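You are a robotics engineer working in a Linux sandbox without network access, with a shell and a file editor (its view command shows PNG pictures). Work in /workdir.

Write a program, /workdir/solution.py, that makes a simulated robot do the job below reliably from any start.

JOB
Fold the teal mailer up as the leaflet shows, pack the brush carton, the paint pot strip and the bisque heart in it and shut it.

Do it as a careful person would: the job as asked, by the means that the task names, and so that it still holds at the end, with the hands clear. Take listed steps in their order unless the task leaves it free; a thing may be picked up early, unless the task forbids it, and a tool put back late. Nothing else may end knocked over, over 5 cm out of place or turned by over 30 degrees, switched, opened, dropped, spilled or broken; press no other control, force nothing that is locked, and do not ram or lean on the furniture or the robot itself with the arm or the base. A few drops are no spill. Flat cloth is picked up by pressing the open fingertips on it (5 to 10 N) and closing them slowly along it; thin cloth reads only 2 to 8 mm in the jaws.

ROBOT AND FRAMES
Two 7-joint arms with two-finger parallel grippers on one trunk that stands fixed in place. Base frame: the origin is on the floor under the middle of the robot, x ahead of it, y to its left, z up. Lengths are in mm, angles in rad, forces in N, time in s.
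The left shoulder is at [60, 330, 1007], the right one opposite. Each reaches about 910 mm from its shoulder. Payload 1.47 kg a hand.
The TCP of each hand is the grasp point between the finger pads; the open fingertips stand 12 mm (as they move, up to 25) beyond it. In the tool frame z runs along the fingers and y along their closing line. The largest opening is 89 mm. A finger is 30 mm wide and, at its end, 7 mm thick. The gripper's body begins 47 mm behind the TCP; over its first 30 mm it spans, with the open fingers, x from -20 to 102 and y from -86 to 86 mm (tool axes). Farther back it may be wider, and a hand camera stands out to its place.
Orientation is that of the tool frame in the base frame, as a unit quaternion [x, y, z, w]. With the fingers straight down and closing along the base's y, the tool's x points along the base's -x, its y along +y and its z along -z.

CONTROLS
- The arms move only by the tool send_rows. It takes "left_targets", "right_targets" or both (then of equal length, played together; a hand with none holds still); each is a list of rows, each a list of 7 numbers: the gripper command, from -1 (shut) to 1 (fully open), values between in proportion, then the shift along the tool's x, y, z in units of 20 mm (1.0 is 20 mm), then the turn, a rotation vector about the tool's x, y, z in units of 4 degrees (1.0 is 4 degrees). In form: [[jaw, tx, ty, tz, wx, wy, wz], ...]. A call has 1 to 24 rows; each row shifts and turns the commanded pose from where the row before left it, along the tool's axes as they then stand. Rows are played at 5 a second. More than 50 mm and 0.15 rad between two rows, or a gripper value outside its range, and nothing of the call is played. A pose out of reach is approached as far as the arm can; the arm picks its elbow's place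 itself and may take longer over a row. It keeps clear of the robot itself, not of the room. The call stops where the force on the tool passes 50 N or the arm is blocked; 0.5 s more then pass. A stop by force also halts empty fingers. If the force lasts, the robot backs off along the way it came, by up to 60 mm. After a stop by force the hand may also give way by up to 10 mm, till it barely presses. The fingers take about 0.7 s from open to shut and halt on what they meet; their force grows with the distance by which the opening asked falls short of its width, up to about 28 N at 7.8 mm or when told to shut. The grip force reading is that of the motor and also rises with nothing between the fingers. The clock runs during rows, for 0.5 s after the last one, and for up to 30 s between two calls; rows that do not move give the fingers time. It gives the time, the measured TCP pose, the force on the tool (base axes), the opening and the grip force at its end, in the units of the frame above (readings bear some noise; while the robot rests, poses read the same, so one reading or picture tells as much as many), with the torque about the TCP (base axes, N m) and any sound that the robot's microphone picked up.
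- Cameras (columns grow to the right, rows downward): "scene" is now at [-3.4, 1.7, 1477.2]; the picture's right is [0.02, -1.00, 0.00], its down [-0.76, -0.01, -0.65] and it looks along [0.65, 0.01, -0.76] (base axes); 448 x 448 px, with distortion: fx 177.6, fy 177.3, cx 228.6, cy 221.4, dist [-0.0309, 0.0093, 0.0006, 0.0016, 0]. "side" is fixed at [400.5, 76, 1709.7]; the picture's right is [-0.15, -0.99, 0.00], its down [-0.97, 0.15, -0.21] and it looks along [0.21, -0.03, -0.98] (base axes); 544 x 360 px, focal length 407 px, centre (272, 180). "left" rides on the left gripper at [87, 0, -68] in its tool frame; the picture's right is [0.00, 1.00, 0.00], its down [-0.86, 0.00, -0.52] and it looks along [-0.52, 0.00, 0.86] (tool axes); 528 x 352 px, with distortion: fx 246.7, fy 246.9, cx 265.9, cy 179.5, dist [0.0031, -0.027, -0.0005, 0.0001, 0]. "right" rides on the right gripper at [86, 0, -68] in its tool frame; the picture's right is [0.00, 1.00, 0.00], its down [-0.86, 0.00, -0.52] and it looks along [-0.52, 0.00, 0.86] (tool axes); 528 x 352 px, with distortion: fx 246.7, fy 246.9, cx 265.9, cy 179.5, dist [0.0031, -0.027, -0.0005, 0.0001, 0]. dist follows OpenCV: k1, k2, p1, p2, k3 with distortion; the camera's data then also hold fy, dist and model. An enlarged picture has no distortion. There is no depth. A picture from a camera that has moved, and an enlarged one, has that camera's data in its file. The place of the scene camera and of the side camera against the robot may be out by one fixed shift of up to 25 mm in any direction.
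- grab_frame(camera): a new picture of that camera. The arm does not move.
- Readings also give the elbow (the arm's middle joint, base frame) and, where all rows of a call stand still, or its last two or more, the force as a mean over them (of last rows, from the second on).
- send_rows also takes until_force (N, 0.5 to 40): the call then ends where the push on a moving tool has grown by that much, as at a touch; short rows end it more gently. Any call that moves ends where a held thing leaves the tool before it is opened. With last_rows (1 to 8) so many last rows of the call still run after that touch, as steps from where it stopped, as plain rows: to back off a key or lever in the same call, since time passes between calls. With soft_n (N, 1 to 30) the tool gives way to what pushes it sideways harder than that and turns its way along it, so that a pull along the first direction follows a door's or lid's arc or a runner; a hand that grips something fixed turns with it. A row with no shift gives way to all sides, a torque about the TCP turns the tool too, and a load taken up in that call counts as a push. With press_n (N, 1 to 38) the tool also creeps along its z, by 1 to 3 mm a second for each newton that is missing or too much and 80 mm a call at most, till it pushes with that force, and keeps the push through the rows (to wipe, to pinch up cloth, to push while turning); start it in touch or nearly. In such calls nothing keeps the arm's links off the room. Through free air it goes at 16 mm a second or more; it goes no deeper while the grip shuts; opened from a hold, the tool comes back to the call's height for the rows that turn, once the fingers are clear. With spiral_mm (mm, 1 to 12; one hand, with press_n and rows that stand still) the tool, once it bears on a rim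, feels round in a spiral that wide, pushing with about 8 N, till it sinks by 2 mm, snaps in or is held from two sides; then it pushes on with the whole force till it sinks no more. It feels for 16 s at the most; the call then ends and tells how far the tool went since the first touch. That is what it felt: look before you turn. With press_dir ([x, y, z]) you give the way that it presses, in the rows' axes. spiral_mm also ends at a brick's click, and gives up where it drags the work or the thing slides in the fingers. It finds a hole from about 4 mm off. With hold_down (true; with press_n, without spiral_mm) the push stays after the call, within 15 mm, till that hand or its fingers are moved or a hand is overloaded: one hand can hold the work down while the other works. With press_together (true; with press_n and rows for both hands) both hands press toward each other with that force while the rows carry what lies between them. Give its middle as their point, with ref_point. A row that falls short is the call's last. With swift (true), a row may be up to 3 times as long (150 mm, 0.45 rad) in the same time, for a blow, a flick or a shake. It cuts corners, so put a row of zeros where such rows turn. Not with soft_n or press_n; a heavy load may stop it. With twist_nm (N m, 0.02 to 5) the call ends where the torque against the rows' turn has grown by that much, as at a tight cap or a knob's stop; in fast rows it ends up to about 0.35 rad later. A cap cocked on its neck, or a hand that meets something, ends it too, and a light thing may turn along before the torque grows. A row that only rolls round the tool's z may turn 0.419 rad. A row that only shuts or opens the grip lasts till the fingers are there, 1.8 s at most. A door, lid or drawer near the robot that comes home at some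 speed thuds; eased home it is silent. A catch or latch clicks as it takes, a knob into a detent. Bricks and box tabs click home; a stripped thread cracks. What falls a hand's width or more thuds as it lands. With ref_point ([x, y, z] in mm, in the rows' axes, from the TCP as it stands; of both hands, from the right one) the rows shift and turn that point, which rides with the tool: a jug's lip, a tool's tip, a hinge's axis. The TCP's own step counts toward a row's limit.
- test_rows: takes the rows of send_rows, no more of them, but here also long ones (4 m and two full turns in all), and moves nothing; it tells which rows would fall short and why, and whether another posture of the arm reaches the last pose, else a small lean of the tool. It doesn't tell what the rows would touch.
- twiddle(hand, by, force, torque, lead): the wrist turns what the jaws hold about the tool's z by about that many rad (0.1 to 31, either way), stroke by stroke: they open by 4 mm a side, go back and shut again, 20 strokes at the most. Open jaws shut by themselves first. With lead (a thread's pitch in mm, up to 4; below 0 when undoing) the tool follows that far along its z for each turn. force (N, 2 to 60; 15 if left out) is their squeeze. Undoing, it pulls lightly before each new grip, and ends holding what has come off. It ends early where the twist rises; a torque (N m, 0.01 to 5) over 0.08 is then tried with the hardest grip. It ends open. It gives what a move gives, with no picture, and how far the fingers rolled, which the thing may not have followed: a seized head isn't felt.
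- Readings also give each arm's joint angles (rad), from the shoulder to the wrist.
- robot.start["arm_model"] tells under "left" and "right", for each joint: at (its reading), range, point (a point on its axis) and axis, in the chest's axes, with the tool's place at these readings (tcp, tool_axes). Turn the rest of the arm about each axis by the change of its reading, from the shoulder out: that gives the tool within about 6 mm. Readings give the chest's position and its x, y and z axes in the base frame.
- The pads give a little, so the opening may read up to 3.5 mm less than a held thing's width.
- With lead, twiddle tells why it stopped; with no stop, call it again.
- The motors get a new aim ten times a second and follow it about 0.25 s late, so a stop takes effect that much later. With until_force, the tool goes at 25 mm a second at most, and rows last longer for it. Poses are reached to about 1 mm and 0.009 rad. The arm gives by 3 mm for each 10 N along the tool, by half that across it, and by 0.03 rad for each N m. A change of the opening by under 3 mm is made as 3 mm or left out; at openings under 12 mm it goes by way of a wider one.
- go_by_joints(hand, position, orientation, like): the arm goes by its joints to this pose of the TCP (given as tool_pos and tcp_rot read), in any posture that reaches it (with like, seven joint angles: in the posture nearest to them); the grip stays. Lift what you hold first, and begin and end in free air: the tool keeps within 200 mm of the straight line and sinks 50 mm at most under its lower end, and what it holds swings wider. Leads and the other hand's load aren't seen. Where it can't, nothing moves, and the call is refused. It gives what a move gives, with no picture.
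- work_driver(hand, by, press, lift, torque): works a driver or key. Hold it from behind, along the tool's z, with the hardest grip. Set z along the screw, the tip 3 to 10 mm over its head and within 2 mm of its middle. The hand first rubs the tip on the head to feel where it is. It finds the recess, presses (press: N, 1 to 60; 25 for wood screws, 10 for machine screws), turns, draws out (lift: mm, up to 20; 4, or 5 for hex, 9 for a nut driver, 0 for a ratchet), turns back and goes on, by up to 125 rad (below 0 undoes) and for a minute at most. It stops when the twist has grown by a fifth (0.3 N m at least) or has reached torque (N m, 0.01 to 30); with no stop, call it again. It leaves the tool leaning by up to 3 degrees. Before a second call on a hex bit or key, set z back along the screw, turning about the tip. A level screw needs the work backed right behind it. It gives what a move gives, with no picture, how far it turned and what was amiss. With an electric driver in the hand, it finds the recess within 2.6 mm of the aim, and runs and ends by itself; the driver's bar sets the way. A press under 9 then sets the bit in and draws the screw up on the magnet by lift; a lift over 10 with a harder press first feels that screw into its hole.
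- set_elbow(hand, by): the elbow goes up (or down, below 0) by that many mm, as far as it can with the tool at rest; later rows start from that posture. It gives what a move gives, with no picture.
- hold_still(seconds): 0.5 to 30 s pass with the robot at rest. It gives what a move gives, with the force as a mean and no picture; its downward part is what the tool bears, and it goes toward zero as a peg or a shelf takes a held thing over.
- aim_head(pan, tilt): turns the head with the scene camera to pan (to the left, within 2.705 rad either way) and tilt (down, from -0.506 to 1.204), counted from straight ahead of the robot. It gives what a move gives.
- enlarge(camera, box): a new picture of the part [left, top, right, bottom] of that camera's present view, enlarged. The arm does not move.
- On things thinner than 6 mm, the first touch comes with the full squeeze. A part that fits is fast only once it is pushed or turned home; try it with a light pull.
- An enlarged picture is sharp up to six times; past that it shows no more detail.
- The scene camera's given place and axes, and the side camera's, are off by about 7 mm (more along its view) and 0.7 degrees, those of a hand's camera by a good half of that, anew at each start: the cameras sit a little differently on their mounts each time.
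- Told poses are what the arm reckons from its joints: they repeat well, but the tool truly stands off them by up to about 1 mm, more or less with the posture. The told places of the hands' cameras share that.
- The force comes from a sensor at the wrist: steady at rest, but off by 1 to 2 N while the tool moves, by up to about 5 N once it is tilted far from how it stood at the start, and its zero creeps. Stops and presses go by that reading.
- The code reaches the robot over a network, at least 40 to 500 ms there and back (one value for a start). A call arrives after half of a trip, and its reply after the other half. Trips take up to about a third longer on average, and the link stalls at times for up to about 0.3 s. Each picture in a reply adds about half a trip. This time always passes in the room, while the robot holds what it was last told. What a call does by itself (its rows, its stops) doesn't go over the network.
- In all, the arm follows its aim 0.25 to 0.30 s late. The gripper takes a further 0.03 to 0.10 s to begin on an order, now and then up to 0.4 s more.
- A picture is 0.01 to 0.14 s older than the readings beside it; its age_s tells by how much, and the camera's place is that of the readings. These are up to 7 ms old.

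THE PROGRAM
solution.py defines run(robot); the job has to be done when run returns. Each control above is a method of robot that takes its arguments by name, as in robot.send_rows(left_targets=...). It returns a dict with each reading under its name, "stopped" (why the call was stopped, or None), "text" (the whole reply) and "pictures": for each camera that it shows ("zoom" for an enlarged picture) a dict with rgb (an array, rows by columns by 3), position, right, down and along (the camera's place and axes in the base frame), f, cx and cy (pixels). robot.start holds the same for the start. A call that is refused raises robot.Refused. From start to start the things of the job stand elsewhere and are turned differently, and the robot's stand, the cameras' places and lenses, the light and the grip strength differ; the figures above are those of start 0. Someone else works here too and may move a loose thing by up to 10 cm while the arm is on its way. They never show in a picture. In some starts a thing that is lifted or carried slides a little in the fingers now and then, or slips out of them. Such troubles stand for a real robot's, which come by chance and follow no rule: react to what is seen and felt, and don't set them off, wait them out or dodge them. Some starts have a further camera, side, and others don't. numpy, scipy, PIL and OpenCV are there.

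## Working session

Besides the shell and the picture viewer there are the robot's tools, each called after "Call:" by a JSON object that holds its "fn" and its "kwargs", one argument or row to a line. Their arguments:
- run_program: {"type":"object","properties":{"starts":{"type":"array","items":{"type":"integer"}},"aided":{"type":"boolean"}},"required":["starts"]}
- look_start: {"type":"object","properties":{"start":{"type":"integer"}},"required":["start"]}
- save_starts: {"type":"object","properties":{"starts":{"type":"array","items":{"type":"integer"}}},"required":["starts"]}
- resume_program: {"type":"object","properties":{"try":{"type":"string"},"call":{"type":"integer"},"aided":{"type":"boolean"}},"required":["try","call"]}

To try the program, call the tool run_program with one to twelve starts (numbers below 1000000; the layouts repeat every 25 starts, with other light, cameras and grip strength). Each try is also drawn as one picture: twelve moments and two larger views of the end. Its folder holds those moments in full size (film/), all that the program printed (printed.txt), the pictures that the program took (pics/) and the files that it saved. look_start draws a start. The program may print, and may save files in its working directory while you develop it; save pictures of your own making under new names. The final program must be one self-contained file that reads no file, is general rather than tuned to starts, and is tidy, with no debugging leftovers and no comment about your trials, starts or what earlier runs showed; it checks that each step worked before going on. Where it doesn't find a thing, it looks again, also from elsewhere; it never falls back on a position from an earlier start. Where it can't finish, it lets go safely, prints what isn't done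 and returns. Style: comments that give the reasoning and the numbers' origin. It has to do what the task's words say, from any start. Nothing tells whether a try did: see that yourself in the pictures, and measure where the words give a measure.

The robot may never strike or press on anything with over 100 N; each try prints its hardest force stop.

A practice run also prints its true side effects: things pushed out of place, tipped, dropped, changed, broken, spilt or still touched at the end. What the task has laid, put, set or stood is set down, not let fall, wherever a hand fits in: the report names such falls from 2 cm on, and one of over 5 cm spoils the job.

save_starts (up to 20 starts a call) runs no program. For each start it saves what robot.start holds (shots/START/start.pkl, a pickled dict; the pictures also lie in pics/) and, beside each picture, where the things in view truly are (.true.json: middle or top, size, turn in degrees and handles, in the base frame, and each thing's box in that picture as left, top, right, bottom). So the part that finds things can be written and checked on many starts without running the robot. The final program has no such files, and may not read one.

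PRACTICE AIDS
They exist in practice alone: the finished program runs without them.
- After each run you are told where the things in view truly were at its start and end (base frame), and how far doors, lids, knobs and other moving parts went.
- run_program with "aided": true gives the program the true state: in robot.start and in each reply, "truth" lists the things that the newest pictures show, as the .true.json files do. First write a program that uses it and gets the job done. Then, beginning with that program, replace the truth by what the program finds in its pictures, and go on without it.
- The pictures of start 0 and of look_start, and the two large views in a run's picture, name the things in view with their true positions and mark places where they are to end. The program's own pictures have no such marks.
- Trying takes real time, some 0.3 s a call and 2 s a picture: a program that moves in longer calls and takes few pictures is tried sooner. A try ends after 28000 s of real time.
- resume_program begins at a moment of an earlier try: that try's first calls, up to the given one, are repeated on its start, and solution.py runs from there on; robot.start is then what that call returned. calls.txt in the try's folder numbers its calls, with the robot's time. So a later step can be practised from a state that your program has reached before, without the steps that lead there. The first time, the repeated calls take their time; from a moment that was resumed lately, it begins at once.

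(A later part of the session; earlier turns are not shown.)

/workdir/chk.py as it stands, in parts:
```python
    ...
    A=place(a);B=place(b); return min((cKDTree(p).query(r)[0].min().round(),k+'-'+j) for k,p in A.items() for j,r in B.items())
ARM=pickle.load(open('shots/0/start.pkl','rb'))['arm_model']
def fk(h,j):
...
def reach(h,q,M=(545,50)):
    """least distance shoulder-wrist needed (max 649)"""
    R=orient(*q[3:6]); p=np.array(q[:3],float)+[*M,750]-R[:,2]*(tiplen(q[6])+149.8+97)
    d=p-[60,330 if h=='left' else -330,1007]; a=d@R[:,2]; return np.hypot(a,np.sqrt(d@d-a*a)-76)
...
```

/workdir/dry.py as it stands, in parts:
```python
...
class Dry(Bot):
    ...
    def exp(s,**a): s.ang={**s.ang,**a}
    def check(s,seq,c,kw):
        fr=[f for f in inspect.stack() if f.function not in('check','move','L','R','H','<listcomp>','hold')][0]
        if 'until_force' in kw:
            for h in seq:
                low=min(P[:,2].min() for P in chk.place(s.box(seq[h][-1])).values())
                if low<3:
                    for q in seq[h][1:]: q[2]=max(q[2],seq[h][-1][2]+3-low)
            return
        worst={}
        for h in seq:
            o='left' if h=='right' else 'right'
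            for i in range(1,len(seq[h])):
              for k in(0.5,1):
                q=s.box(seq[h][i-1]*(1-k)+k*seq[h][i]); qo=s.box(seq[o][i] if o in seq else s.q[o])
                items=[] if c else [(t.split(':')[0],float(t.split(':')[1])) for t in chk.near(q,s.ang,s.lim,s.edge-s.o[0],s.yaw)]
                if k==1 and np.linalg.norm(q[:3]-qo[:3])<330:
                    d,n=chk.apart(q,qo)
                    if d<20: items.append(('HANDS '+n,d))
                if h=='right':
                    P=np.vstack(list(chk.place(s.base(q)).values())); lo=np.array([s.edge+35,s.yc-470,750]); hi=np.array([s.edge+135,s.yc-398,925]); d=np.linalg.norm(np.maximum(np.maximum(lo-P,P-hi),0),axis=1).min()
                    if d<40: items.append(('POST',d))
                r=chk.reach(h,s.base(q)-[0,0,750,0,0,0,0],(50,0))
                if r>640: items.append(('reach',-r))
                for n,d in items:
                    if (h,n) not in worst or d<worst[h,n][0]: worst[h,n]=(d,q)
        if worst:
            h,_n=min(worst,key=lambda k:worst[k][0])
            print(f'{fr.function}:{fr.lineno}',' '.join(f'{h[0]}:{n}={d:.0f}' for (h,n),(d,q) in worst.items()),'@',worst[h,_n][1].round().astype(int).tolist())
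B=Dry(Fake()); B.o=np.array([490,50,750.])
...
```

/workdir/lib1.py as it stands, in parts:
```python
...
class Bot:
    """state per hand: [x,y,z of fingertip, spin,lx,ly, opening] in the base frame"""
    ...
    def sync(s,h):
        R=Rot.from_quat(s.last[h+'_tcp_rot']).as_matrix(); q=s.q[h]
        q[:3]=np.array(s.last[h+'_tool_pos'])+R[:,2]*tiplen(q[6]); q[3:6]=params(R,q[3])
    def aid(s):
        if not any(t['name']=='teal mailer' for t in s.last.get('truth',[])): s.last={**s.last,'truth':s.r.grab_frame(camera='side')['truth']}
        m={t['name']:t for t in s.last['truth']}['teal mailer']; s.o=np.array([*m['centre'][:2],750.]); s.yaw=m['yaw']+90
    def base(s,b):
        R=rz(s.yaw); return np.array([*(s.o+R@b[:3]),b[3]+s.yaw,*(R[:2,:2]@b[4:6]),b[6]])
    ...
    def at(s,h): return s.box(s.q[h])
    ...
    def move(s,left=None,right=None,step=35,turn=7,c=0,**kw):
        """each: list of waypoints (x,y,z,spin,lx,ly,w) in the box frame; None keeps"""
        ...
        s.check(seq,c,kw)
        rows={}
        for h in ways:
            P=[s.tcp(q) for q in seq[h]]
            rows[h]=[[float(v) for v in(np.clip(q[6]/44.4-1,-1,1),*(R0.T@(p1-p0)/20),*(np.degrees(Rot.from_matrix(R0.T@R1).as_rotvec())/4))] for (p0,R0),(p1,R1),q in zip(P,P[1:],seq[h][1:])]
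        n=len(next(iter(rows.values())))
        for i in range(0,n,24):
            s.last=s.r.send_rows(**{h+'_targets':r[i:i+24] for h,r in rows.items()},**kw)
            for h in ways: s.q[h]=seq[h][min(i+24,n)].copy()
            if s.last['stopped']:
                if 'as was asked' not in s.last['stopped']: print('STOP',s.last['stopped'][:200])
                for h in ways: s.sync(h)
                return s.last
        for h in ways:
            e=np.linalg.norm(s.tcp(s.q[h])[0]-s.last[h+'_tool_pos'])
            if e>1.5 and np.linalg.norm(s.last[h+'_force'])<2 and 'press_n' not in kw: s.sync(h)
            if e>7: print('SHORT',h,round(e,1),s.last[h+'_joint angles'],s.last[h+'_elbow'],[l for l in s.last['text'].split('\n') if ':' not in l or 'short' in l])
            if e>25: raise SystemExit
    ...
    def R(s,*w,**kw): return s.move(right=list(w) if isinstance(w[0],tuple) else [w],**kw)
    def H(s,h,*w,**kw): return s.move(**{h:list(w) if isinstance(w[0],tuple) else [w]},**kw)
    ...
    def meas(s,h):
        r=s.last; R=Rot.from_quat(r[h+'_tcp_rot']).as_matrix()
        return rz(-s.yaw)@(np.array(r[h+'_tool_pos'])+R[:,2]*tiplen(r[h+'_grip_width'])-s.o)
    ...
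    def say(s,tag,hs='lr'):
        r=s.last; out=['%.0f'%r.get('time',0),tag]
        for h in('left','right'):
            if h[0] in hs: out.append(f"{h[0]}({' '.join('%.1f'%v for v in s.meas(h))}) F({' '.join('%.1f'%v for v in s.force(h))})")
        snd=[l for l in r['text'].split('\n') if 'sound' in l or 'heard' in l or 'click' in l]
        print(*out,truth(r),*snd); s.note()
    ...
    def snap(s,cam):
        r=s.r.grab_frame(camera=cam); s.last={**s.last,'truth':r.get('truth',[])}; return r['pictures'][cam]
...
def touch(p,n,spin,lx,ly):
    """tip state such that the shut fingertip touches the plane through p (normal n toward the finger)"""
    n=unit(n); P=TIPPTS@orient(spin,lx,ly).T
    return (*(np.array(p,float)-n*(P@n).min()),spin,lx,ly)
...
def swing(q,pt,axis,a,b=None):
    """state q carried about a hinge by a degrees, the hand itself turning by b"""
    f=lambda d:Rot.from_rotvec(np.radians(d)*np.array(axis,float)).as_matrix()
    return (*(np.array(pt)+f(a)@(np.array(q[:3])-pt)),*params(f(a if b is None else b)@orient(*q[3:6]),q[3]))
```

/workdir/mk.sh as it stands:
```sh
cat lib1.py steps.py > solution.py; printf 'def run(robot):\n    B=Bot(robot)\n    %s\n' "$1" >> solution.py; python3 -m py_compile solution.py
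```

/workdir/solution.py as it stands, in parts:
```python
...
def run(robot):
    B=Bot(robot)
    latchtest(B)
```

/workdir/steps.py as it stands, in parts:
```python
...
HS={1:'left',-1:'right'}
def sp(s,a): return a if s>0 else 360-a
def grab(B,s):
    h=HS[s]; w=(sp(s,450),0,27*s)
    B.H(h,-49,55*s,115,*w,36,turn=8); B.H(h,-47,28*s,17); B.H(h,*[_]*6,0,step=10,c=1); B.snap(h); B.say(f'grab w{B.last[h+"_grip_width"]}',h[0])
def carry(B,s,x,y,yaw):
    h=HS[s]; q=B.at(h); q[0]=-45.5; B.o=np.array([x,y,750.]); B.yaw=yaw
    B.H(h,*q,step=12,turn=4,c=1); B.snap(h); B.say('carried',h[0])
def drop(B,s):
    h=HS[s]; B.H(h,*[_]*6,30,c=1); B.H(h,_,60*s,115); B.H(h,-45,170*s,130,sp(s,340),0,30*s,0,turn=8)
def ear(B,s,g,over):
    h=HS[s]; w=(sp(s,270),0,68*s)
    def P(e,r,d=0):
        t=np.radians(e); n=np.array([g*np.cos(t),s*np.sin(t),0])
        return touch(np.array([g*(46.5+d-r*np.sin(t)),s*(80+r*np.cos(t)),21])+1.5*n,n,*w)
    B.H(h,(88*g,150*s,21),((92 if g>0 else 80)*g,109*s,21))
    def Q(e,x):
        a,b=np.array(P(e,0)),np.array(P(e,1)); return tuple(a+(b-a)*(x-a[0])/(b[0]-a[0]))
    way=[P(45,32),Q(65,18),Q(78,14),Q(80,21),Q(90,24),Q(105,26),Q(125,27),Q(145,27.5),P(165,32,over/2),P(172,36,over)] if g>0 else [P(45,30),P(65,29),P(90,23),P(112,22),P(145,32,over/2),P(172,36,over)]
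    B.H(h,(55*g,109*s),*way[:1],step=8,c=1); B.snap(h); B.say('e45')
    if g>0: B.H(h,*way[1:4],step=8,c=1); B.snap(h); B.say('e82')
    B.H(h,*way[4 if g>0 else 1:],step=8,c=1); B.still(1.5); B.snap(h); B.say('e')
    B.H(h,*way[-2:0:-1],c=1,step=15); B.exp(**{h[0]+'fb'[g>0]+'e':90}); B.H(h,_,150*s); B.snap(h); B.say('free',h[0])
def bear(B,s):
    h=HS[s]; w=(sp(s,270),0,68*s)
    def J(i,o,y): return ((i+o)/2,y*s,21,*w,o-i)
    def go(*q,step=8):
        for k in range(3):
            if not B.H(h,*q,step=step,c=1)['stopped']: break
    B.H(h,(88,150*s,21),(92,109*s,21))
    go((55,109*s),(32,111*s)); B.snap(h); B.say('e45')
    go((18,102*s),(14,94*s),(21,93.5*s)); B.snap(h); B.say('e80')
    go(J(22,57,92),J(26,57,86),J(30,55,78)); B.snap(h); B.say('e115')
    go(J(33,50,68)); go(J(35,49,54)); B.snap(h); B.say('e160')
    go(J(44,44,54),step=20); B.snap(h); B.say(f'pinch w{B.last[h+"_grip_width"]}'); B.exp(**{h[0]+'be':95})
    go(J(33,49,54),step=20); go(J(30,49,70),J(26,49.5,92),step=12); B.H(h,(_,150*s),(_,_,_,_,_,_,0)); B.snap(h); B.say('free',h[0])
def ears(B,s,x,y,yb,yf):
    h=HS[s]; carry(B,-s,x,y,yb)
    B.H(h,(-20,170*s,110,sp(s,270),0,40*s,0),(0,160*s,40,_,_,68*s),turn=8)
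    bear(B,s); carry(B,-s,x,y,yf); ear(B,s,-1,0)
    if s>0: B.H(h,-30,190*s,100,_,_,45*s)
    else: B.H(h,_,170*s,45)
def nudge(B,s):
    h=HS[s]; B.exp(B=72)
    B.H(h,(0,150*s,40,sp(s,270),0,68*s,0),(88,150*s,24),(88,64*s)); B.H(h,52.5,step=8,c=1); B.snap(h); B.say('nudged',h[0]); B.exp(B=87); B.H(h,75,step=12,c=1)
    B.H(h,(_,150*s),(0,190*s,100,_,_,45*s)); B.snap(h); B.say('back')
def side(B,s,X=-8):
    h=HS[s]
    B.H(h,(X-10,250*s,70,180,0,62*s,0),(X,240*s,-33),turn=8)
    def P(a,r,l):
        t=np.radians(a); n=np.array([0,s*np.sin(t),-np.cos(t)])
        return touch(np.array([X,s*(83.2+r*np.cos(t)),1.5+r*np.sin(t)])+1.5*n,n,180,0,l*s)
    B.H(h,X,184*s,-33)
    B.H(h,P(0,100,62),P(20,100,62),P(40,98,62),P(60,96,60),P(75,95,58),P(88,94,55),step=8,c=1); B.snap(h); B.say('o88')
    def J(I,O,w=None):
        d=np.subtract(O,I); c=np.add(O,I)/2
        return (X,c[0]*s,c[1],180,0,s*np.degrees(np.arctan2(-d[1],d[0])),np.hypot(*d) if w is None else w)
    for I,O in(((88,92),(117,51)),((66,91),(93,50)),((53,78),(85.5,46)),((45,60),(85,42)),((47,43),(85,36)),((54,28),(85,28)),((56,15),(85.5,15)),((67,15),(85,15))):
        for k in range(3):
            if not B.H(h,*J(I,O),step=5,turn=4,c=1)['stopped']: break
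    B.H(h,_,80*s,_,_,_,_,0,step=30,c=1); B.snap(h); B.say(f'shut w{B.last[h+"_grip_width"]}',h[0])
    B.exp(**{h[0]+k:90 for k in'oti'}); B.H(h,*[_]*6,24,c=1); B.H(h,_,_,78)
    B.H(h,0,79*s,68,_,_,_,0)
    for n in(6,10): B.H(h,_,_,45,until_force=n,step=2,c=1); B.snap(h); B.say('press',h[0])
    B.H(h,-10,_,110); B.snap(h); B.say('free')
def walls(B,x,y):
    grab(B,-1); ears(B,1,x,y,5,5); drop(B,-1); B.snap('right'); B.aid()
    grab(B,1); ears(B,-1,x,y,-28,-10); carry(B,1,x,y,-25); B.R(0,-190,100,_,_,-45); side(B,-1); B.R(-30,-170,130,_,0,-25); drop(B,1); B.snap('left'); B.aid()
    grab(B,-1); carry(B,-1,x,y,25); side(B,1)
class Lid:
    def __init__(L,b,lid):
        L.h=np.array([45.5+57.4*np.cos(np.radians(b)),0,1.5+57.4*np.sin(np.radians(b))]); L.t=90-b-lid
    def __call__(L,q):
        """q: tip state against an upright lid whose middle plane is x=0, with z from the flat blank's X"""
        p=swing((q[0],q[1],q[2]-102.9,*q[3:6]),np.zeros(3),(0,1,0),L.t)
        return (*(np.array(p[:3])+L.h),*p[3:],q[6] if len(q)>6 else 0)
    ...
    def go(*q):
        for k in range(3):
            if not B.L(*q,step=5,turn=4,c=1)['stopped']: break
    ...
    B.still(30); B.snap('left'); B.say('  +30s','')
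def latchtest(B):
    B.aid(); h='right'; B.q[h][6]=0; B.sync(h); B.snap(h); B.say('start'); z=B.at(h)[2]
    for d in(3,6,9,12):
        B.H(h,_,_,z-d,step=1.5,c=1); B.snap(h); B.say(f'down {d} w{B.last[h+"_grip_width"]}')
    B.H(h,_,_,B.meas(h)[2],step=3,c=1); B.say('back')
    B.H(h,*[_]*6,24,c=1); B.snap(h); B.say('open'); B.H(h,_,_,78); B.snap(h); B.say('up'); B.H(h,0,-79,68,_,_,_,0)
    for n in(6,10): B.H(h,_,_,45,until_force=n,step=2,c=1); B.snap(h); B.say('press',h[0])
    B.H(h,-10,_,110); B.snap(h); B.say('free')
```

Call:
{"fn": "resume_program", "kwargs": {
  "try": "runs/039_start12",
  "call": 152,
  "aided": true
}}

```text
start 12: the program ran to its end; ended at 274 s after 21 calls; force stops 0; side effects: kit box front is still touched; picture: runs/040_start12/film.png
truly, at the start (base frame, mm): teal mailer middle [577.0, 56.0, 751.0], turned -93.0 degrees; brush carton middle [738.0, -177.0, 758.0], turned 134.0 degrees; teal mailer inside top [581.0, 56.0, 753.0], turned -93.0 degrees; paint pot strip middle [717.0, 236.0, 758.0], turned -71.0 degrees; bisque heart middle [645.0, -281.0, 758.0], turned 4.0 degrees; teal mailer left front ear middle [511.0, 159.0, 751.0], turned to -0.0 degrees (shut 90.0, open 0.0); teal mailer front wall middle [504.0, 60.0, 751.0], turned to 0.0 degrees (shut 90.0, open 0.0); teal mailer right front ear middle [499.0, -39.0, 751.0], turned to -0.0 degrees (shut 90.0, open 0.0); teal mailer right inner wall middle [568.0, -119.0, 751.0], turned to -0.0 degrees (shut 90.0, open 0.0); teal mailer left outer wall middle [584.0, 168.0, 751.0], turned to -0.0 degrees (shut 90.0, open 0.0); teal mailer left wall top middle [585.0, 200.0, 751.0], turned to -0.0 degrees (shut 90.0, open 0.0); teal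 mailer right wall top middle [569.0, -88.0, 751.0], turned to -0.0 degrees (shut 90.0, open 0.0); teal mailer left inner wall middle [587.0, 231.0, 751.0], turned to -0.0 degrees (shut 90.0, open 0.0); teal mailer right outer wall middle [571.0, -56.0, 751.0], turned to -0.0 degrees (shut 90.0, open 0.0); drying fan plug middle [515.0, -422.0, 865.0], turned 0.0 degrees; teal mailer left back ear middle [655.0, 151.0, 751.0], turned to 0.0 degrees (shut 90.0, open 0.0)
truly, at the end (base frame, mm): teal mailer middle [482.0, 85.0, 752.0], turned -115.0 degrees; brush carton middle [738.0, -177.0, 758.0], turned 134.0 degrees; teal mailer inside top [486.0, 83.0, 753.0], turned -115.0 degrees; paint pot strip middle [717.0, 236.0, 758.0], turned -71.0 degrees; bisque heart middle [645.0, -281.0, 758.0], turned 4.0 degrees; teal mailer front wall middle [441.0, 104.0, 780.0], turned to 89.8 degrees (shut 90.0, open 0.0); teal mailer left front ear middle [492.0, 167.0, 779.0], turned to 94.0 degrees (shut 90.0, open 0.0); teal mailer right inner wall middle [443.0, 1.0, 811.0], turned to 64.3 degrees (shut 90.0, open 0.0); teal mailer left back ear middle [545.0, 142.0, 782.0], turned to 92.4 degrees (shut 90.0, open 0.0); teal mailer right lid wing middle [507.0, -29.0, 849.0], turned to 0.0 degrees (shut 90.0, open 0.0); teal mailer left outer wall middle [530.0, 186.0, 752.0], turned to 0.3 degrees (shut 90.0, open 0.0); teal mailer right wall top middle [432.0, -23.0, 799.0], turned to 45.9 degrees (shut 90.0, open 0.0); teal mailer back wall middle [529.0, 62.0, 779.0], turned to 77.3 degrees (shut 90.0, open 0.0); teal mailer right front ear middle [425.0, 23.0, 779.0], turned to 89.4 degrees (shut 90.0, open 0.0); teal mailer right back ear middle [478.0, -1.0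, 782.0], turned to 90.8 degrees (shut 90.0, open 0.0); teal mailer right outer wall middle [439.0, -7.0, 774.0], turned to 50.9 degrees (shut 90.0, open 0.0)
truly, parts that move: teal mailer left front ear turns from 90 (shut) to 0 (open) degrees: -0 at the start, -6.7 to 169.6 on the way, 94 at the end; teal mailer front wall turns from 90 (shut) to 0 (open) degrees: 0 at the start, -2 to 138 on the way, 89.8 at the end; teal mailer right front ear turns from 90 (shut) to 0 (open) degrees: -0 at the start, -6.7 to 168.8 on the way, 89.4 at the end; teal mailer right inner wall turns from 90 (shut) to 0 (open) degrees: -0 at the start, -0 to 110.4 on the way, 64.3 at the end; teal mailer left outer wall turns from 90 (shut) to 0 (open) degrees: -0 at the start, -1.3 to 0.3 on the way, 0.3 at the end; teal mailer left wall top turns from 90 (shut) to 0 (open) degrees: -0 at the start, -0 to 1.3 on the way, 1.1 at the end; teal mailer right wall top turns from 90 (shut) to 0 (open) degrees: -0 at the start, -0 to 82.3 on the way, 45.9 at the end; teal mailer left inner wall turns from 90 (shut) to 0 (open) degrees: -0 at the start, -0 to 0.4 on the way, 0.3 at the end
260 start l(-44.9 27.3 16.4) F(-0.3 0.1 0.1) r(-8.0 -80.5 14.3) F(0.2 0.2 0.6) M[482, 85, 752] -25 t0 F=90 B=78 lfe=94 rfe=89 lbe=92 rbe=89 ro=90 rt=70 ri=110
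261 down 3 w9.2 l(-44.9 27.5 16.4) F(0.0 0.7 0.2) r(-7.8 -80.2 14.2) F(-0.2 -2.6 7.1) M[482, 85, 752] -25 t0 F=90 B=78 lfe=94 rfe=90 lbe=92 rbe=90 ro=90 rt=70 ri=110
262 down 6 w9.2 l(-45.0 27.6 16.4) F(-0.2 1.1 0.2) r(-7.8 -79.6 14.2) F(-0.7 -5.5 13.6) M[482, 85, 752] -25 t0 F=90 B=78 lfe=94 rfe=90 lbe=92 rbe=90 ro=90 rt=70 ri=110
SHORT right 9.0 [2.934, -0.742, -2.098, 1.997, -0.824, 0.913, -1.424] [281.9, -331.0, 1205.1] []
263 down 9 w9.2 l(-45.0 27.7 16.5) F(-0.3 1.8 0.2) r(-7.8 -79.5 14.2) F(-1.5 -6.8 19.5) M[482, 85, 752] -25 t0 F=90 B=78 lfe=94 rfe=90 lbe=92 rbe=90 ro=90 rt=70 ri=110
SHORT right 12.0 [2.934, -0.744, -2.098, 1.995, -0.826, 0.915, -1.424] [281.9, -331.0, 1205.1] []
264 down 12 w9.2 l(-45.0 27.8 16.5) F(-0.0 2.6 0.3) r(-7.8 -79.3 14.2) F(-2.1 -10.0 25.9) M[483, 85, 752] -25 t0 F=90 B=78 lfe=94 rfe=90 lbe=92 rbe=90 ro=90 rt=70 ri=110
266 back l(-44.8 27.2 16.4) F(0.1 1.3 0.2) r(-7.7 -80.4 14.3) F(-0.1 -1.0 3.0) M[482, 85, 752] -25 t0 F=90 B=78 lfe=94 rfe=89 lbe=92 rbe=90 ro=90 rt=70 ri=110
267 open l(-44.7 27.1 16.5) F(0.4 0.2 0.4) r(-7.8 -80.5 13.9) F(0.1 0.3 0.0) M[482, 84, 752] -25 t0 F=90 B=78 lfe=94 rfe=89 lbe=92 rbe=90 ro=90 rt=70 ri=109
268 up l(-44.8 27.3 16.5) F(0.5 0.4 0.7) r(-8.3 -80.3 77.5) F(0.4 0.3 -0.2) M[482, 85, 752] -25 t0 F=90 B=78 lfe=94 rfe=89 lbe=92 rbe=86 ro=52 rt=45 ri=64
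271 press r(-0.3 -77.8 61.7) F(0.7 1.0 1.7) M[482, 85, 752] -25 t0 F=90 B=78 lfe=94 rfe=89 lbe=92 rbe=89 ro=51 rt=49 ri=70
273 press r(-0.4 -77.2 61.5) F(-0.5 0.3 1.7) M[482, 85, 752] -25 t0 F=90 B=77 lfe=94 rfe=89 lbe=92 rbe=92 ro=52 rt=49 ri=70
274 free l(-44.7 27.4 16.5) F(0.5 0.3 0.4) r(-10.0 -78.2 109.8) F(-0.2 0.6 -0.3) M[482, 85, 752] -25 t0 F=90 B=77 lfe=94 rfe=89 lbe=92 rbe=91 ro=51 rt=46 ri=64
```

```bash
cd /workdir
python3 - <<'E'
s=open('steps.py').read()
s=s[:s.index('def latchtest')]+'''def latchtest(B):
    B.aid(); h='right'; s=-1; B.q[h][6]=9.2; B.sync(h); B.snap(h); B.say('start'); y=abs(B.at(h)[1])-4.6
    def I(d,z,w=24): return (_,s*(y+d+w/2),z,_,_,_,w)
    B.H(h,*I(-1,14),step=4,c=1); B.snap(h); B.say('open')
    B.H(h,*I(-1,28),step=4,c=1); B.snap(h); B.say('up')
    for d,z in((3,28),(3,22),(3,16),(5,16),(5,10)):
        B.H(h,*I(d,z),step=2,c=1); B.snap(h); B.say(f'wipe {d} {z}')
    B.H(h,*I(-7,10),step=4,c=1); B.snap(h); B.say('off'); B.H(h,_,_,78); B.snap(h); B.say('up'); B.H(h,0,-79,68,_,_,_,0)
    for n in(6,10): B.H(h,_,_,45,until_force=n,step=2,c=1); B.snap(h); B.say('press',h[0])
    B.H(h,-10,_,110); B.snap(h); B.say('free')
'''
open('steps.py','w').write(s)
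E
bash mk.sh 'latchtest(B)'
```

```text
(no output)
```

Call:
{"fn": "resume_program", "kwargs": {
  "try": "runs/039_start12",
  "call": 152,
  "aided": true
}}

```text
start 12: the program ran to its end; ended at 277 s after 26 calls; force stops 0; side effects: kit box front is still touched; picture: runs/041_start12/film.png
truly, at the start (base frame, mm): teal mailer middle [577.0, 56.0, 751.0], turned -93.0 degrees; brush carton middle [738.0, -177.0, 758.0], turned 134.0 degrees; teal mailer inside top [581.0, 56.0, 753.0], turned -93.0 degrees; paint pot strip middle [717.0, 236.0, 758.0], turned -71.0 degrees; bisque heart middle [645.0, -281.0, 758.0], turned 4.0 degrees; teal mailer left front ear middle [511.0, 159.0, 751.0], turned to -0.0 degrees (shut 90.0, open 0.0); teal mailer front wall middle [504.0, 60.0, 751.0], turned to 0.0 degrees (shut 90.0, open 0.0); teal mailer right front ear middle [499.0, -39.0, 751.0], turned to -0.0 degrees (shut 90.0, open 0.0); teal mailer right inner wall middle [568.0, -119.0, 751.0], turned to -0.0 degrees (shut 90.0, open 0.0); teal mailer left outer wall middle [584.0, 168.0, 751.0], turned to -0.0 degrees (shut 90.0, open 0.0); teal mailer left wall top middle [585.0, 200.0, 751.0], turned to -0.0 degrees (shut 90.0, open 0.0); teal mailer right wall top middle [569.0, -88.0, 751.0], turned to -0.0 degrees (shut 90.0, open 0.0); teal mailer left inner wall middle [587.0, 231.0, 751.0], turned to -0.0 degrees (shut 90.0, open 0.0); teal mailer right outer wall middle [571.0, -56.0, 751.0], turned to -0.0 degrees (shut 90.0, open 0.0); drying fan plug middle [515.0, -422.0, 865.0], turned 0.0 degrees; teal mailer left back ear middle [655.0, 151.0, 751.0], turned to 0.0 degrees (shut 90.0, open 0.0)
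truly, at the end (base frame, mm): teal mailer middle [482.0, 84.0, 752.0], turned -115.0 degrees; brush carton middle [738.0, -177.0, 758.0], turned 134.0 degrees; teal mailer inside top [486.0, 83.0, 753.0], turned -115.0 degrees; paint pot strip middle [717.0, 236.0, 758.0], turned -71.0 degrees; bisque heart middle [645.0, -281.0, 758.0], turned 4.0 degrees; teal mailer front wall middle [441.0, 104.0, 780.0], turned to 89.8 degrees (shut 90.0, open 0.0); teal mailer left front ear middle [492.0, 167.0, 779.0], turned to 94.0 degrees (shut 90.0, open 0.0); teal mailer right wall top middle [448.0, 12.0, 809.0], turned to 76.7 degrees (shut 90.0, open 0.0); teal mailer left back ear middle [545.0, 142.0, 782.0], turned to 92.4 degrees (shut 90.0, open 0.0); teal mailer right lid wing middle [505.0, -29.0, 849.0], turned to 0.0 degrees (shut 90.0, open 0.0); teal mailer left outer wall middle [530.0, 186.0, 752.0], turned to 0.3 degrees (shut 90.0, open 0.0); teal mailer right inner wall middle [450.0, 15.0, 782.0], turned to 102.4 degrees (shut 90.0, open 0.0); teal mailer right outer wall middle [447.0, 9.0, 780.0], turned to 89.6 degrees (shut 90.0, open 0.0); teal mailer back wall middle [529.0, 62.0, 780.0], turned to 78.1 degrees (shut 90.0, open 0.0); teal mailer right back ear middle [477.0, -2.0, 782.0], turned to 89.7 degrees (shut 90.0, open 0.0); teal mailer lid middle [545.0, 55.0, 849.0], turned to -4.1 degrees (shut 90.0, open 0.0)
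truly, parts that move: teal mailer left front ear turns from 90 (shut) to 0 (open) degrees: -0 at the start, -0 to 94 on the way, 94 at the end; teal mailer front wall turns from 90 (shut) to 0 (open) degrees: 0 at the start, 0 to 89.9 on the way, 89.8 at the end; teal mailer right front ear turns from 90 (shut) to 0 (open) degrees: -0 at the start, -0 to 89.4 on the way, 89.4 at the end; teal mailer right inner wall turns from 90 (shut) to 0 (open) degrees: -0 at the start, -0 to 110.4 on the way, 102.4 at the end; teal mailer left outer wall turns from 90 (shut) to 0 (open) degrees: -0 at the start, -0 to 0.3 on the way, 0.3 at the end; teal mailer left wall top turns from 90 (shut) to 0 (open) degrees: -0 at the start, -0 to -0 on the way, -0 at the end; teal mailer right wall top turns from 90 (shut) to 0 (open) degrees: -0 at the start, -0 to 76.7 on the way, 76.7 at the end; teal mailer left inner wall turns from 90 (shut) to 0 (open) degrees: -0 at the start, -0 to -0 on the way, -0 at the end
260 start l(-44.9 27.3 16.4) F(-0.3 0.1 0.1) r(-8.0 -80.5 14.3) F(0.2 0.2 0.6) M[482, 85, 752] -25 t0 F=90 B=78 lfe=94 rfe=89 lbe=92 rbe=89 ro=90 rt=70 ri=110
261 open l(-44.8 27.3 16.5) F(0.3 0.1 0.7) r(-8.0 -86.6 13.4) F(-0.3 -0.1 0.1) M[482, 85, 752] -25 t0 F=90 B=78 lfe=94 rfe=89 lbe=92 rbe=89 ro=90 rt=70 ri=109
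263 up l(-44.6 26.7 16.8) F(0.8 -1.9 1.1) r(-7.9 -86.2 27.1) F(-0.7 2.1 -1.0) M[482, 84, 752] -25 t0 F=90 B=78 lfe=94 rfe=89 lbe=92 rbe=89 ro=90 rt=69 ri=107
264 wipe 3 28 l(-44.9 26.5 16.7) F(0.5 -2.4 1.6) r(-8.2 -89.0 27.9) F(-0.3 3.5 -1.3) M[482, 83, 752] -25 t0 F=90 B=78 lfe=94 rfe=89 lbe=92 rbe=89 ro=90 rt=70 ri=110
265 wipe 3 22 l(-45.0 26.6 16.4) F(0.8 -2.8 0.8) r(-7.7 -88.9 23.8) F(-0.2 3.7 2.6) M[482, 84, 751] -25 t0 F=90 B=78 lfe=94 rfe=89 lbe=92 rbe=89 ro=90 rt=73 ri=108
267 wipe 3 16 l(-45.1 26.6 16.4) F(0.4 -2.6 0.7) r(-7.7 -88.9 17.0) F(0.2 3.5 1.9) M[481, 84, 752] -26 t0 F=90 B=78 lfe=94 rfe=89 lbe=92 rbe=90 ro=90 rt=74 ri=107
268 wipe 5 16 l(-44.8 25.2 16.3) F(0.8 -4.7 1.1) r(-8.2 -90.6 16.9) F(-0.5 5.8 0.6) M[481, 82, 752] -26 t0 F=90 B=78 lfe=94 rfe=89 lbe=92 rbe=89 ro=90 rt=74 ri=107
269 wipe 5 10 l(-44.9 25.3 16.3) F(0.7 -4.3 0.6) r(-8.1 -90.5 12.1) F(0.1 4.3 2.8) M[481, 82, 751] -26 t0 F=90 B=78 lfe=94 rfe=89 lbe=92 rbe=90 ro=90 rt=74 ri=106
270 off l(-44.8 28.1 16.3) F(0.2 0.5 0.3) r(-8.4 -80.8 10.0) F(0.1 0.3 -0.2) M[482, 85, 752] -25 t0 F=90 B=78 lfe=94 rfe=89 lbe=92 rbe=90 ro=90 rt=74 ri=105
271 up l(-44.8 27.6 16.4) F(0.5 0.4 0.4) r(-8.3 -80.8 78.4) F(-0.0 0.3 -0.1) M[482, 85, 752] -25 t0 F=90 B=78 lfe=94 rfe=89 lbe=92 rbe=90 ro=90 rt=74 ri=105
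274 press r(-0.0 -78.3 61.6) F(-0.1 -0.4 1.3) M[482, 85, 751] -25 t0 F=90 B=78 lfe=94 rfe=89 lbe=92 rbe=90 ro=90 rt=76 ri=103
276 press r(-0.1 -78.1 61.5) F(0.0 -1.2 2.0) M[482, 85, 751] -25 t0 F=90 B=78 lfe=94 rfe=89 lbe=92 rbe=90 ro=90 rt=77 ri=102
277 free l(-45.0 27.5 16.6) F(0.6 0.1 0.1) r(-10.3 -78.5 108.5) F(0.1 0.4 0.1) M[482, 84, 752] -25 t0 F=90 B=78 LID=-4 lfe=94 lbe=92 rbe=90 ro=90 rt=77 ri=102
```

```bash
cd /workdir
python3 - <<'E'
s=open('steps.py').read()
s=s[:s.index('def latchtest')]
a=s.index("def ears(B,s,x,y,yb,yf):"); b=s.index("def nudge")
s=s[:a]+'''def ears(B,s,x,y,yb,yf):
    h=HS[s]; carry(B,-s,x,y,yf)
    B.H(h,(-20,170*s,110,sp(s,270),0,40*s,0),(-10,160*s,40,_,_,68*s),turn=8)
    ear(B,s,-1,0)
    if yb!=yf: carry(B,-s,x,y,yb)
    bear(B,s)
    B.H(h,(0,160*s,30),(-20,190*s,100,_,_,45*s))
'''+s[b:]
s=s.replace("go(J(22,57,92),J(26,57,86),J(30,55,78))","go(J(22,59,92),J(26,59,86),J(29,58,76))").replace("go(J(33,50,68)); go(J(35,49,54))","go(J(32,51,68)); go(J(34,49,54))")
s=s.replace("((56,15),(85.5,15)),((67,15),(85,15))):","((56,19),(85.5,19)),((67,19),(85,19))):")
s=s.replace("""    B.exp(**{h[0]+k:90 for k in'oti'}); B.H(h,*[_]*6,24,c=1); B.H(h,_,_,78)
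""","""    B.exp(**{h[0]+k:90 for k in'oti'}); y=abs(B.meas(h)[1])-4.6
    B.H(h,(_,s*(y+15),_,_,_,_,24),step=4,c=1); B.H(h,_,_,9,step=2,c=1); B.snap(h); B.say('wiped')
    B.H(h,_,s*(y+5),c=1,step=5); B.H(h,_,_,78)
""")
s=s.replace("grab(B,1); ears(B,-1,x,y,-28,-10); carry(B,1,x,y,-25); B.R(0,-190,100,_,_,-45); side(B,-1)","grab(B,1); ears(B,-1,x,y,-25,-10); side(B,-1)")
open('steps.py','w').write(s)
E
python3 dry.py 'B.o=np.array([482,85,750.]);B.yaw=0;B.move(left=(-20,190,120,270,0,0,0),right=(-100,-40,90,0,-30,-10,0),c=1);B.exp(F=82,B=83);walls(B,482,85)'; grep -n -E " (12[6-9]|13[0-4])\.[0-9]" runs/039_start12/calls.txt
```

```text
ear:79 l:pad-lo=4 l:pad-lt=4 l:pad-li=4 @ [-24, 113, 21, 270, 0, 68, 0]
bear:86 l:pad-li=4 @ [-10, 150, 21, 270, 0, 68, 0]
bear:92 l:pad-lo=4 l:pad-lt=4 l:pad-li=4 @ [38, 107, 21, 270, 0, 68, 24]
ears:95 r:POST=23 @ [-10, -160, 40, 90, 0, -68, 0]
ear:72 r:POST=36 @ [-23, -158, 37, 90, 0, -68, 0]
ear:79 r:pad-ro=4 r:POST=37 r:pad-rt=4 r:pad-ri=4 @ [-24, -113, 21, 90, 0, -68, 0]
bear:86 r:pad-ri=4 r:POST=0 @ [64, -150, 21, 105, 18, -66, 0]
go:85 r:POST=0 @ [88, -109, 21, 105, 18, -66, 0]
go:85 r:POST=25 @ [30, -109, 21, 105, 18, -66, 0]
bear:92 r:pad-ro=4 r:pad-rt=4 r:pad-ri=4 @ [38, -107, 21, 90, 0, -68, 24]
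side:124 r:pad-ro=3 r:pad-rt=1 r:pad-ri=3 @ [-2, -79, 61, 180, 0, 0, 0]
side:124 l:pad-lo=3 l:pad-lt=1 l:pad-li=3 @ [-3, 79, 61, 180, 0, 0, 0]
56:56 127.8 s send_rows
57:57 128.8 s send_rows
58:58 129.8 s send_rows
59:59 131.2 s send_rows
60:60 131.3 s grab_frame
61:61 132.3 s send_rows
```

```bash
cd /workdir && python3 - <<'E'
s=open('steps.py').read()
s=s.replace("    B.H(h,(88,150*s,21),(92,109*s,21))\n    go((55","    B.H(h,(0,150*s,24,*w,0),(88,150*s,21),(92,109*s,21))\n    go((55")
s=s.replace("(-10,160*s,40,_,_,68*s),turn=8)\n    ear(B,s,-1,0)","(-40,160*s,40,_,_,68*s),turn=8)\n    ear(B,s,-1,0)")
open('steps.py','w').write(s)
E
python3 dry.py 'B.o=np.array([482,85,750.]);B.yaw=0;B.move(left=(-20,190,120,270,0,0,0),right=(-100,-40,90,0,-30,-10,0),c=1);B.exp(F=82,B=83);walls(B,482,85)' | grep -E "POST|HANDS|reach"
bash mk.sh 'B.aid(); B.q["right"][3]+=360*round(-B.q["right"][3]/360); print(B.q); B.L(-20,190,120); walls(B,482,85); B.L(-30,260,150,_,0,25); carry(B,-1,530,135,-8); drop(B,-1); B.snap("right"); B.aid(); pack(B); B.aid(); B.L(-30,260,150,_,0,25); flaps(B,110); crease(B); shut(B)'
```

```text
ear:79 r:pad-ro=4 r:POST=37 r:pad-rt=4 r:pad-ri=4 @ [-24, -113, 21, 90, 0, -68, 0]
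bear:86 r:pad-ri=4 r:POST=31 @ [14, -151, 21, 104, 16, -66, 0]
go:85 r:POST=34 @ [88, -109, 21, 90, 0, -68, 0]
```

Call:
{"fn": "resume_program", "kwargs": {
  "try": "runs/039_start12",
  "call": 60,
  "aided": true
}}

```text
start 12: the program ran to its end; ended at 235 s after 75 calls; force stops 0; side effects: kit box front is still touched; picture: runs/042_start12/film.png
truly, at the start (base frame, mm): teal mailer middle [577.0, 56.0, 751.0], turned -93.0 degrees; brush carton middle [738.0, -177.0, 758.0], turned 134.0 degrees; teal mailer inside top [581.0, 56.0, 753.0], turned -93.0 degrees; paint pot strip middle [717.0, 236.0, 758.0], turned -71.0 degrees; bisque heart middle [645.0, -281.0, 758.0], turned 4.0 degrees; teal mailer left front ear middle [511.0, 159.0, 751.0], turned to -0.0 degrees (shut 90.0, open 0.0); teal mailer front wall middle [504.0, 60.0, 751.0], turned to 0.0 degrees (shut 90.0, open 0.0); teal mailer right front ear middle [499.0, -39.0, 751.0], turned to -0.0 degrees (shut 90.0, open 0.0); teal mailer right inner wall middle [568.0, -119.0, 751.0], turned to -0.0 degrees (shut 90.0, open 0.0); teal mailer left outer wall middle [584.0, 168.0, 751.0], turned to -0.0 degrees (shut 90.0, open 0.0); teal mailer left wall top middle [585.0, 200.0, 751.0], turned to -0.0 degrees (shut 90.0, open 0.0); teal mailer right wall top middle [569.0, -88.0, 751.0], turned to -0.0 degrees (shut 90.0, open 0.0); teal mailer left inner wall middle [587.0, 231.0, 751.0], turned to -0.0 degrees (shut 90.0, open 0.0); teal mailer right outer wall middle [571.0, -56.0, 751.0], turned to -0.0 degrees (shut 90.0, open 0.0); drying fan plug middle [515.0, -422.0, 865.0], turned 0.0 degrees; teal mailer left back ear middle [655.0, 151.0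, 751.0], turned to 0.0 degrees (shut 90.0, open 0.0)
truly, at the end (base frame, mm): teal mailer middle [482.0, 85.0, 752.0], turned -115.0 degrees; brush carton middle [738.0, -177.0, 758.0], turned 134.0 degrees; teal mailer inside top [486.0, 83.0, 753.0], turned -115.0 degrees; paint pot strip middle [717.0, 236.0, 758.0], turned -71.0 degrees; bisque heart middle [645.0, -281.0, 758.0], turned 4.0 degrees; teal mailer front wall middle [441.0, 104.0, 780.0], turned to 89.7 degrees (shut 90.0, open 0.0); teal mailer left front ear middle [492.0, 168.0, 779.0], turned to 92.9 degrees (shut 90.0, open 0.0); teal mailer left back ear middle [543.0, 144.0, 781.0], turned to 92.1 degrees (shut 90.0, open 0.0); teal mailer left outer wall middle [529.0, 187.0, 752.0], turned to 0.1 degrees (shut 90.0, open 0.0); teal mailer back wall middle [527.0, 64.0, 780.0], turned to 82.0 degrees (shut 90.0, open 0.0); teal mailer right inner wall middle [408.0, -73.0, 752.0], turned to -0.0 degrees (shut 90.0, open 0.0); teal mailer right front ear middle [425.0, 24.0, 779.0], turned to 92.2 degrees (shut 90.0, open 0.0); teal mailer left wall top middle [543.0, 216.0, 752.0], turned to 1.1 degrees (shut 90.0, open 0.0); teal mailer lid middle [539.0, 59.0, 851.0], turned to -4.1 degrees (shut 90.0, open 0.0); teal mailer left lid wing middle [578.0, 143.0, 851.0], turned to 1.2 degrees (shut 90.0, open 0.0); teal mailer right wall top middle [421.0, -45.0, 752.0], turned to -0.0 degrees (shut 90.0, open 0.0)
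truly, parts that move: teal mailer left front ear turns from 90 (shut) to 0 (open) degrees: -0 at the start, -6.7 to 167.5 on the way, 92.9 at the end; teal mailer front wall turns from 90 (shut) to 0 (open) degrees: 0 at the start, -2 to 138 on the way, 89.7 at the end; teal mailer right front ear turns from 90 (shut) to 0 (open) degrees: -0 at the start, -6.7 to 166.2 on the way, 92.2 at the end; teal mailer right inner wall turns from 90 (shut) to 0 (open) degrees: -0 at the start, -0 to -0 on the way, -0 at the end; teal mailer left outer wall turns from 90 (shut) to 0 (open) degrees: -0 at the start, -0.1 to 0.1 on the way, 0.1 at the end; teal mailer left wall top turns from 90 (shut) to 0 (open) degrees: -0 at the start, -0 to 1.2 on the way, 1.1 at the end; teal mailer right wall top turns from 90 (shut) to 0 (open) degrees: -0 at the start, -0 to -0 on the way, -0 at the end; teal mailer left inner wall turns from 90 (shut) to 0 (open) degrees: -0 at the start, -0 to -0 on the way, 0 at the end
.9 1.9 0.1) r(-45.6 -29.9 16.6) F(-0.9 -1.3 0.0) M[481, 85, 752] 5 t1 F=91 B=93 lfe=93 rfe=-1 lbe=74 rbe=-11 lt=1 lw=1
165 e115 l(42.6 75.8 22.1) F(0.6 1.1 0.5) r(-45.7 -29.1 16.8) F(0.6 -0.9 -0.1) M[482, 85, 752] 5 t0 F=90 B=81 lfe=93 rfe=-1 lbe=114 rbe=-11 lt=1 lw=1
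167 e160 l(40.4 53.6 22.0) F(0.9 1.5 -0.2) r(-45.8 -28.8 16.8) F(0.0 -1.1 -0.3) M[481, 85, 752] 5 t0 F=90 B=88 LID=-4 lfe=93 rfe=-1 lbe=159 lt=1 lw=1
168 pinch w7.2 l(43.1 53.5 22.0) F(1.1 1.4 -0.1) r(-45.7 -29.1 16.7) F(-0.6 -1.0 -0.1) M[481, 85, 752] 5 t0 F=90 B=89 LID=-4 lfe=93 rfe=-1 lbe=172 lt=1 lw=1
174 free l(37.0 149.5 22.1) F(0.4 0.1 -0.1) M[481, 85, 752] 5 t0 F=90 B=84 lfe=93 rfe=-1 lbe=92 rbe=-11 lt=1 lw=1
193 grab w2.8 l(-47.5 27.5 17.8) F(0.3 0.3 1.1) M[479, 86, 751] 5 t0 F=90 B=82 LID=-4 lfe=93 rfe=-1 lbe=92 lt=1 lw=1
196 carried l(-45.8 26.7 17.9) F(0.4 0.5 0.3) M[482, 85, 752] -10 t0 F=90 B=80 LID=-4 lfe=93 rfe=-1 lbe=92 lt=1 lw=1
202 e45 l(-45.3 27.0 17.9) F(2.3 0.3 0.0) r(-33.6 -109.8 20.0) F(-1.3 -0.3 -0.1) M[483, 86, 752] -9 t0 F=90 B=80 lfe=93 rfe=33 lbe=92 rbe=-11 lt=1
207 e l(-46.0 26.6 17.7) F(-0.3 0.4 0.2) r(-24.7 -46.4 22.7) F(1.3 -0.6 0.1) M[481, 85, 752] -10 t0 F=90 B=79 lfe=93 rfe=166 lbe=92 rbe=-11
210 free r(-24.6 -150.3 20.8) F(0.5 -0.4 0.5) M[482, 85, 752] -10 t0 F=90 B=79 lfe=93 rfe=92 lbe=92 rbe=-11 lt=1
212 carried l(-46.2 25.8 17.8) F(0.5 -0.8 2.5) M[481, 85, 751] -25 t0 F=90 B=79 lfe=93 rfe=92 lbe=92 rbe=-11
216 e45 l(-46.7 26.8 17.7) F(-1.7 -0.1 1.7) r(32.0 -110.6 21.0) F(2.1 -0.2 0.3) M[480, 85, 752] -26 t0 F=90 B=93 lfe=93 rfe=92 lbe=92 rbe=33
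218 e80 l(-45.3 26.9 17.9) F(0.6 1.4 0.4) r(20.3 -92.7 20.6) F(0.0 -1.5 0.7) M[483, 85, 752] -25 t0 F=90 B=89 lfe=93 rfe=92 lbe=92 rbe=77
221 e115 l(-45.4 26.8 17.6) F(0.5 1.2 0.3) r(43.1 -75.5 21.0) F(-0.2 -1.0 0.8) M[482, 85, 752] -25 t0 F=90 B=79 lfe=93 rfe=92 lbe=92 rbe=112
224 e160 l(-45.5 26.9 17.6) F(-0.2 2.4 0.2) r(41.3 -53.4 20.6) F(0.9 -2.1 0.2) M[482, 86, 752] -25 t0 F=90 B=89 LID=-4 lfe=93 rfe=92 lbe=92 rbe=158
225 pinch w7.2 l(-45.6 27.1 17.5) F(-0.5 2.1 0.3) r(44.1 -53.2 20.4) F(0.7 -1.5 -0.1) M[482, 86, 752] -25 t0 F=90 B=90 LID=-4 lfe=93 rfe=92 lbe=92 rbe=172
231 free r(38.1 -149.6 20.5) F(0.0 0.2 -0.2) M[482, 85, 752] -25 t0 F=90 B=84 lfe=93 rfe=92 lbe=92 rbe=92
SHORT right 125.7 [-0.459, -0.442, 0.871, 2.911, 1.958, 0.894, -3.06] [-6.9, -251.9, 1285.9] ["right hand out of reach, approached as far as the arm can: row 7 (row 7: the arm would meet the robot's body; short by 4.0 mm and 0.087 rad)"]
```

```bash
cd /workdir
python3 - <<'E'
import pickle,numpy as np
A=pickle.load(open('shots/0/start.pkl','rb'))['arm_model']
for h in A:
    if h in('left','right'):
        print(h,np.round(A[h]['range'],2).tolist()); print(np.round(A[h]['point']).tolist()); print(np.round(A[h]['axis'],2).tolist()); print(A[h]['at'],A[h]['tcp'])
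s=open('steps.py').read()
a=s.index("def side(B,s,X=-8):"); b=s.index("    def J(I,O,w=None):")
s=s[:a]+'''def side(B,s,X=-8):
    h=HS[s]; o=HS[-s]; q=tuple(B.at(o)[:6])
    def P(a,r,l):
        t=np.radians(a); n=np.array([0,s*np.sin(t),-np.cos(t)])
        return touch(np.array([X,s*(83.2+r*np.cos(t)),1.5+r*np.sin(t)])+1.5*n,n,180,0,l*s)
    B.H(h,(X,215*s,90,180,0,45*s,0),(X,225*s,30,180,0,52*s),turn=8)
    B.H(o,*swing(q,(0,-83.2*s,0),(s,0,0),14),step=5,turn=3,c=1); B.snap(h); B.say('rolled')
    B.H(h,X,176*s,18,c=1,step=15)
    B.move(**{o:q,h:P(25,100,52)},step=5,turn=2,c=1); B.snap(h); B.say('o25')
    B.H(h,P(45,98,54),P(60,96,55),P(75,95,55),P(88,94,55),step=8,c=1); B.snap(h); B.say('o88')
'''+s[b:]
a=s.index("def walls(B,x,y):"); b=s.index("class Lid:")
s=s[:a]+'''def walls(B,x,y):
    grab(B,-1); ears(B,1,x,y,10,10); drop(B,-1); B.snap('right'); B.aid()
    grab(B,1); ears(B,-1,x,y,-22,-22); side(B,-1); B.R(-30,-170,130,_,0,-25); drop(B,1); B.snap('left'); B.aid()
    grab(B,-1); carry(B,-1,x,y,10); side(B,1)
'''+s[b:]
s=s.replace("B.H(h,(88*g,150*s,21),((92 if g>0 else 80)*g,109*s,21))","B.H(h,(-72,150*s,21),(-72,109*s,21))")
s=s.replace("B.H(h,(0,150*s,24,*w,0),(88,150*s,21),(92,109*s,21))","B.H(h,(0,145*s,24,*w,0),(80,140*s,21),(85,109*s,21))")
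open('steps.py','w').write(s)
s=open('lib1.py').read()
s=s.replace("            for h in ways: s.q[h]=seq[h][min(i+24,n)].copy()\n","            for h in ways: s.q[h]=seq[h][min(i+24,n)].copy(); s.log.append((h,s.last.get('time'),list(s.last[h+'_joint angles'])))\n").replace("s.A={}","s.A={}; s.log=[]")
open('lib1.py','w').write(s)
s=open('dry.py').read()
s=s.replace("r=chk.reach(h,s.base(q)-[0,0,750,0,0,0,0],(50,0))\n                if r>640: items.append(('reach',-r))","r=chk.reach(h,s.base(q)-[0,0,750,0,0,0,0],(0,0))\n                if r>610: items.append(('reach',-r))\n                if r<270: items.append(('NEAR',r))")
open('dry.py','w').write(s)
E
cat > mk.sh <<'E'
cat lib1.py steps.py > solution.py; printf 'def run(robot):\n    B=Bot(robot)\n    try: %s\n    finally: pickle.dump(B.log,open("joints.pkl","wb"))\n' "$1" >> solution.py; python3 -m py_compile solution.py
E
for c in "430 48 108" "430 148 208" "480 98 158" "480 -52 85"; do set -- $c; echo == $c; python3 dry.py "B.edge=$1;B.yc=$2;B.o=np.array([$1+60,$3,750.]);B.yaw=0;B.move(left=(-20,190,120,270,0,0,0),right=(-100,-40,90,0,-30,-10,0),c=1);B.exp(F=82,B=83);walls(B,$1+110,$3)" | grep -E "POST|HANDS|reach|NEAR|side:1[01]"; done
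```

```text
left [[-3.05, 3.05], [-2.02, 2.06], [-3.05, 3.05], [-0.05, 3.16], [-3.05, 3.05], [-1.66, 3.11], [-3.05, 3.05]]
[[60.0, 330.0, 0.0], [60.0, 330.0, 0.0], [1.0, 378.0, 283.0], [48.0, 357.0, 296.0], [363.0, 204.0, 273.0], [363.0, 204.0, 273.0], [431.0, 170.0, 176.0]]
[[0.0, 0.0, -1.0], [0.64, 0.77, 0.0], [0.2, -0.16, -0.97], [0.43, 0.9, -0.06], [-0.86, 0.43, 0.28], [0.45, 0.89, 0.0], [-0.0, 0.0, 1.0]]
[0.68871, -0.26215, -0.24906, 2.11342, -0.06685, 1.28264, -2.67454] [430.8, 169.7, 26.4]
right [[-3.05, 3.05], [-2.02, 2.06], [-3.05, 3.05], [-0.05, 3.16], [-3.05, 3.05], [-1.66, 3.11], [-3.05, 3.05]]
[[60.0, -330.0, 0.0], [60.0, -330.0, 0.0], [43.0, -454.0, 265.0], [87.0, -429.0, 279.0], [371.0, -223.0, 266.0], [371.0, -223.0, 266.0], [429.0, -174.0, 169.0]]
[[0.0, 0.0, 1.0], [-0.99, 0.14, 0.0], [-0.06, -0.42, 0.9], [-0.55, 0.77, 0.33], [0.74, 0.63, -0.25], [-0.65, 0.76, 0.0], [-0.0, -0.0, -1.0]]
[1.43536, -0.44209, -0.87057, 2.13017, -0.344, 1.32296, -2.4398] [428.7, -174.0, 18.9]
== 430 48 108
ears:95 r:NEAR=260 @ [-33, -164, 66, 90, 0, -58, 0]
ear:72 r:NEAR=262 @ [-72, -150, 21, 90, 0, -68, 0]
bear:86 r:POST=4 @ [80, -140, 21, 90, 0, -68, 0]
go:85 r:POST=33 @ [81, -109, 21, 90, 0, -68, 0]
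bear:92 r:pad-ro=4 r:POST=21 r:pad-rt=4 r:pad-ri=4 @ [38, -107, 21, 90, 0, -68, 24]
ears:99 r:POST=29 r:NEAR=263 @ [28, -153, 23, 90, 0, -68, 0]
side:109 r:NEAR=251 @ [-8, -222, 45, 180, 0, -50, 0]
side:111 r:NEAR=256 @ [-8, -219, 28, 180, 0, -52, 0]
== 430 148 208
bear:86 r:POST=4 @ [80, -140, 21, 90, 0, -68, 0]
go:85 r:POST=33 @ [81, -109, 21, 90, 0, -68, 0]
bear:92 r:pad-ro=4 r:POST=21 r:pad-rt=4 r:pad-ri=4 @ [38, -107, 21, 90, 0, -68, 24]
ears:99 r:POST=29 @ [28, -153, 23, 90, 0, -68, 0]
== 480 98 158
bear:86 r:POST=4 @ [80, -140, 21, 90, 0, -68, 0]
go:85 r:POST=33 @ [81, -109, 21, 90, 0, -68, 0]
bear:92 r:pad-ro=4 r:POST=21 r:pad-rt=4 r:pad-ri=4 @ [38, -107, 21, 90, 0, -68, 24]
ears:99 r:POST=29 @ [28, -153, 23, 90, 0, -68, 0]
== 480 -52 85
```

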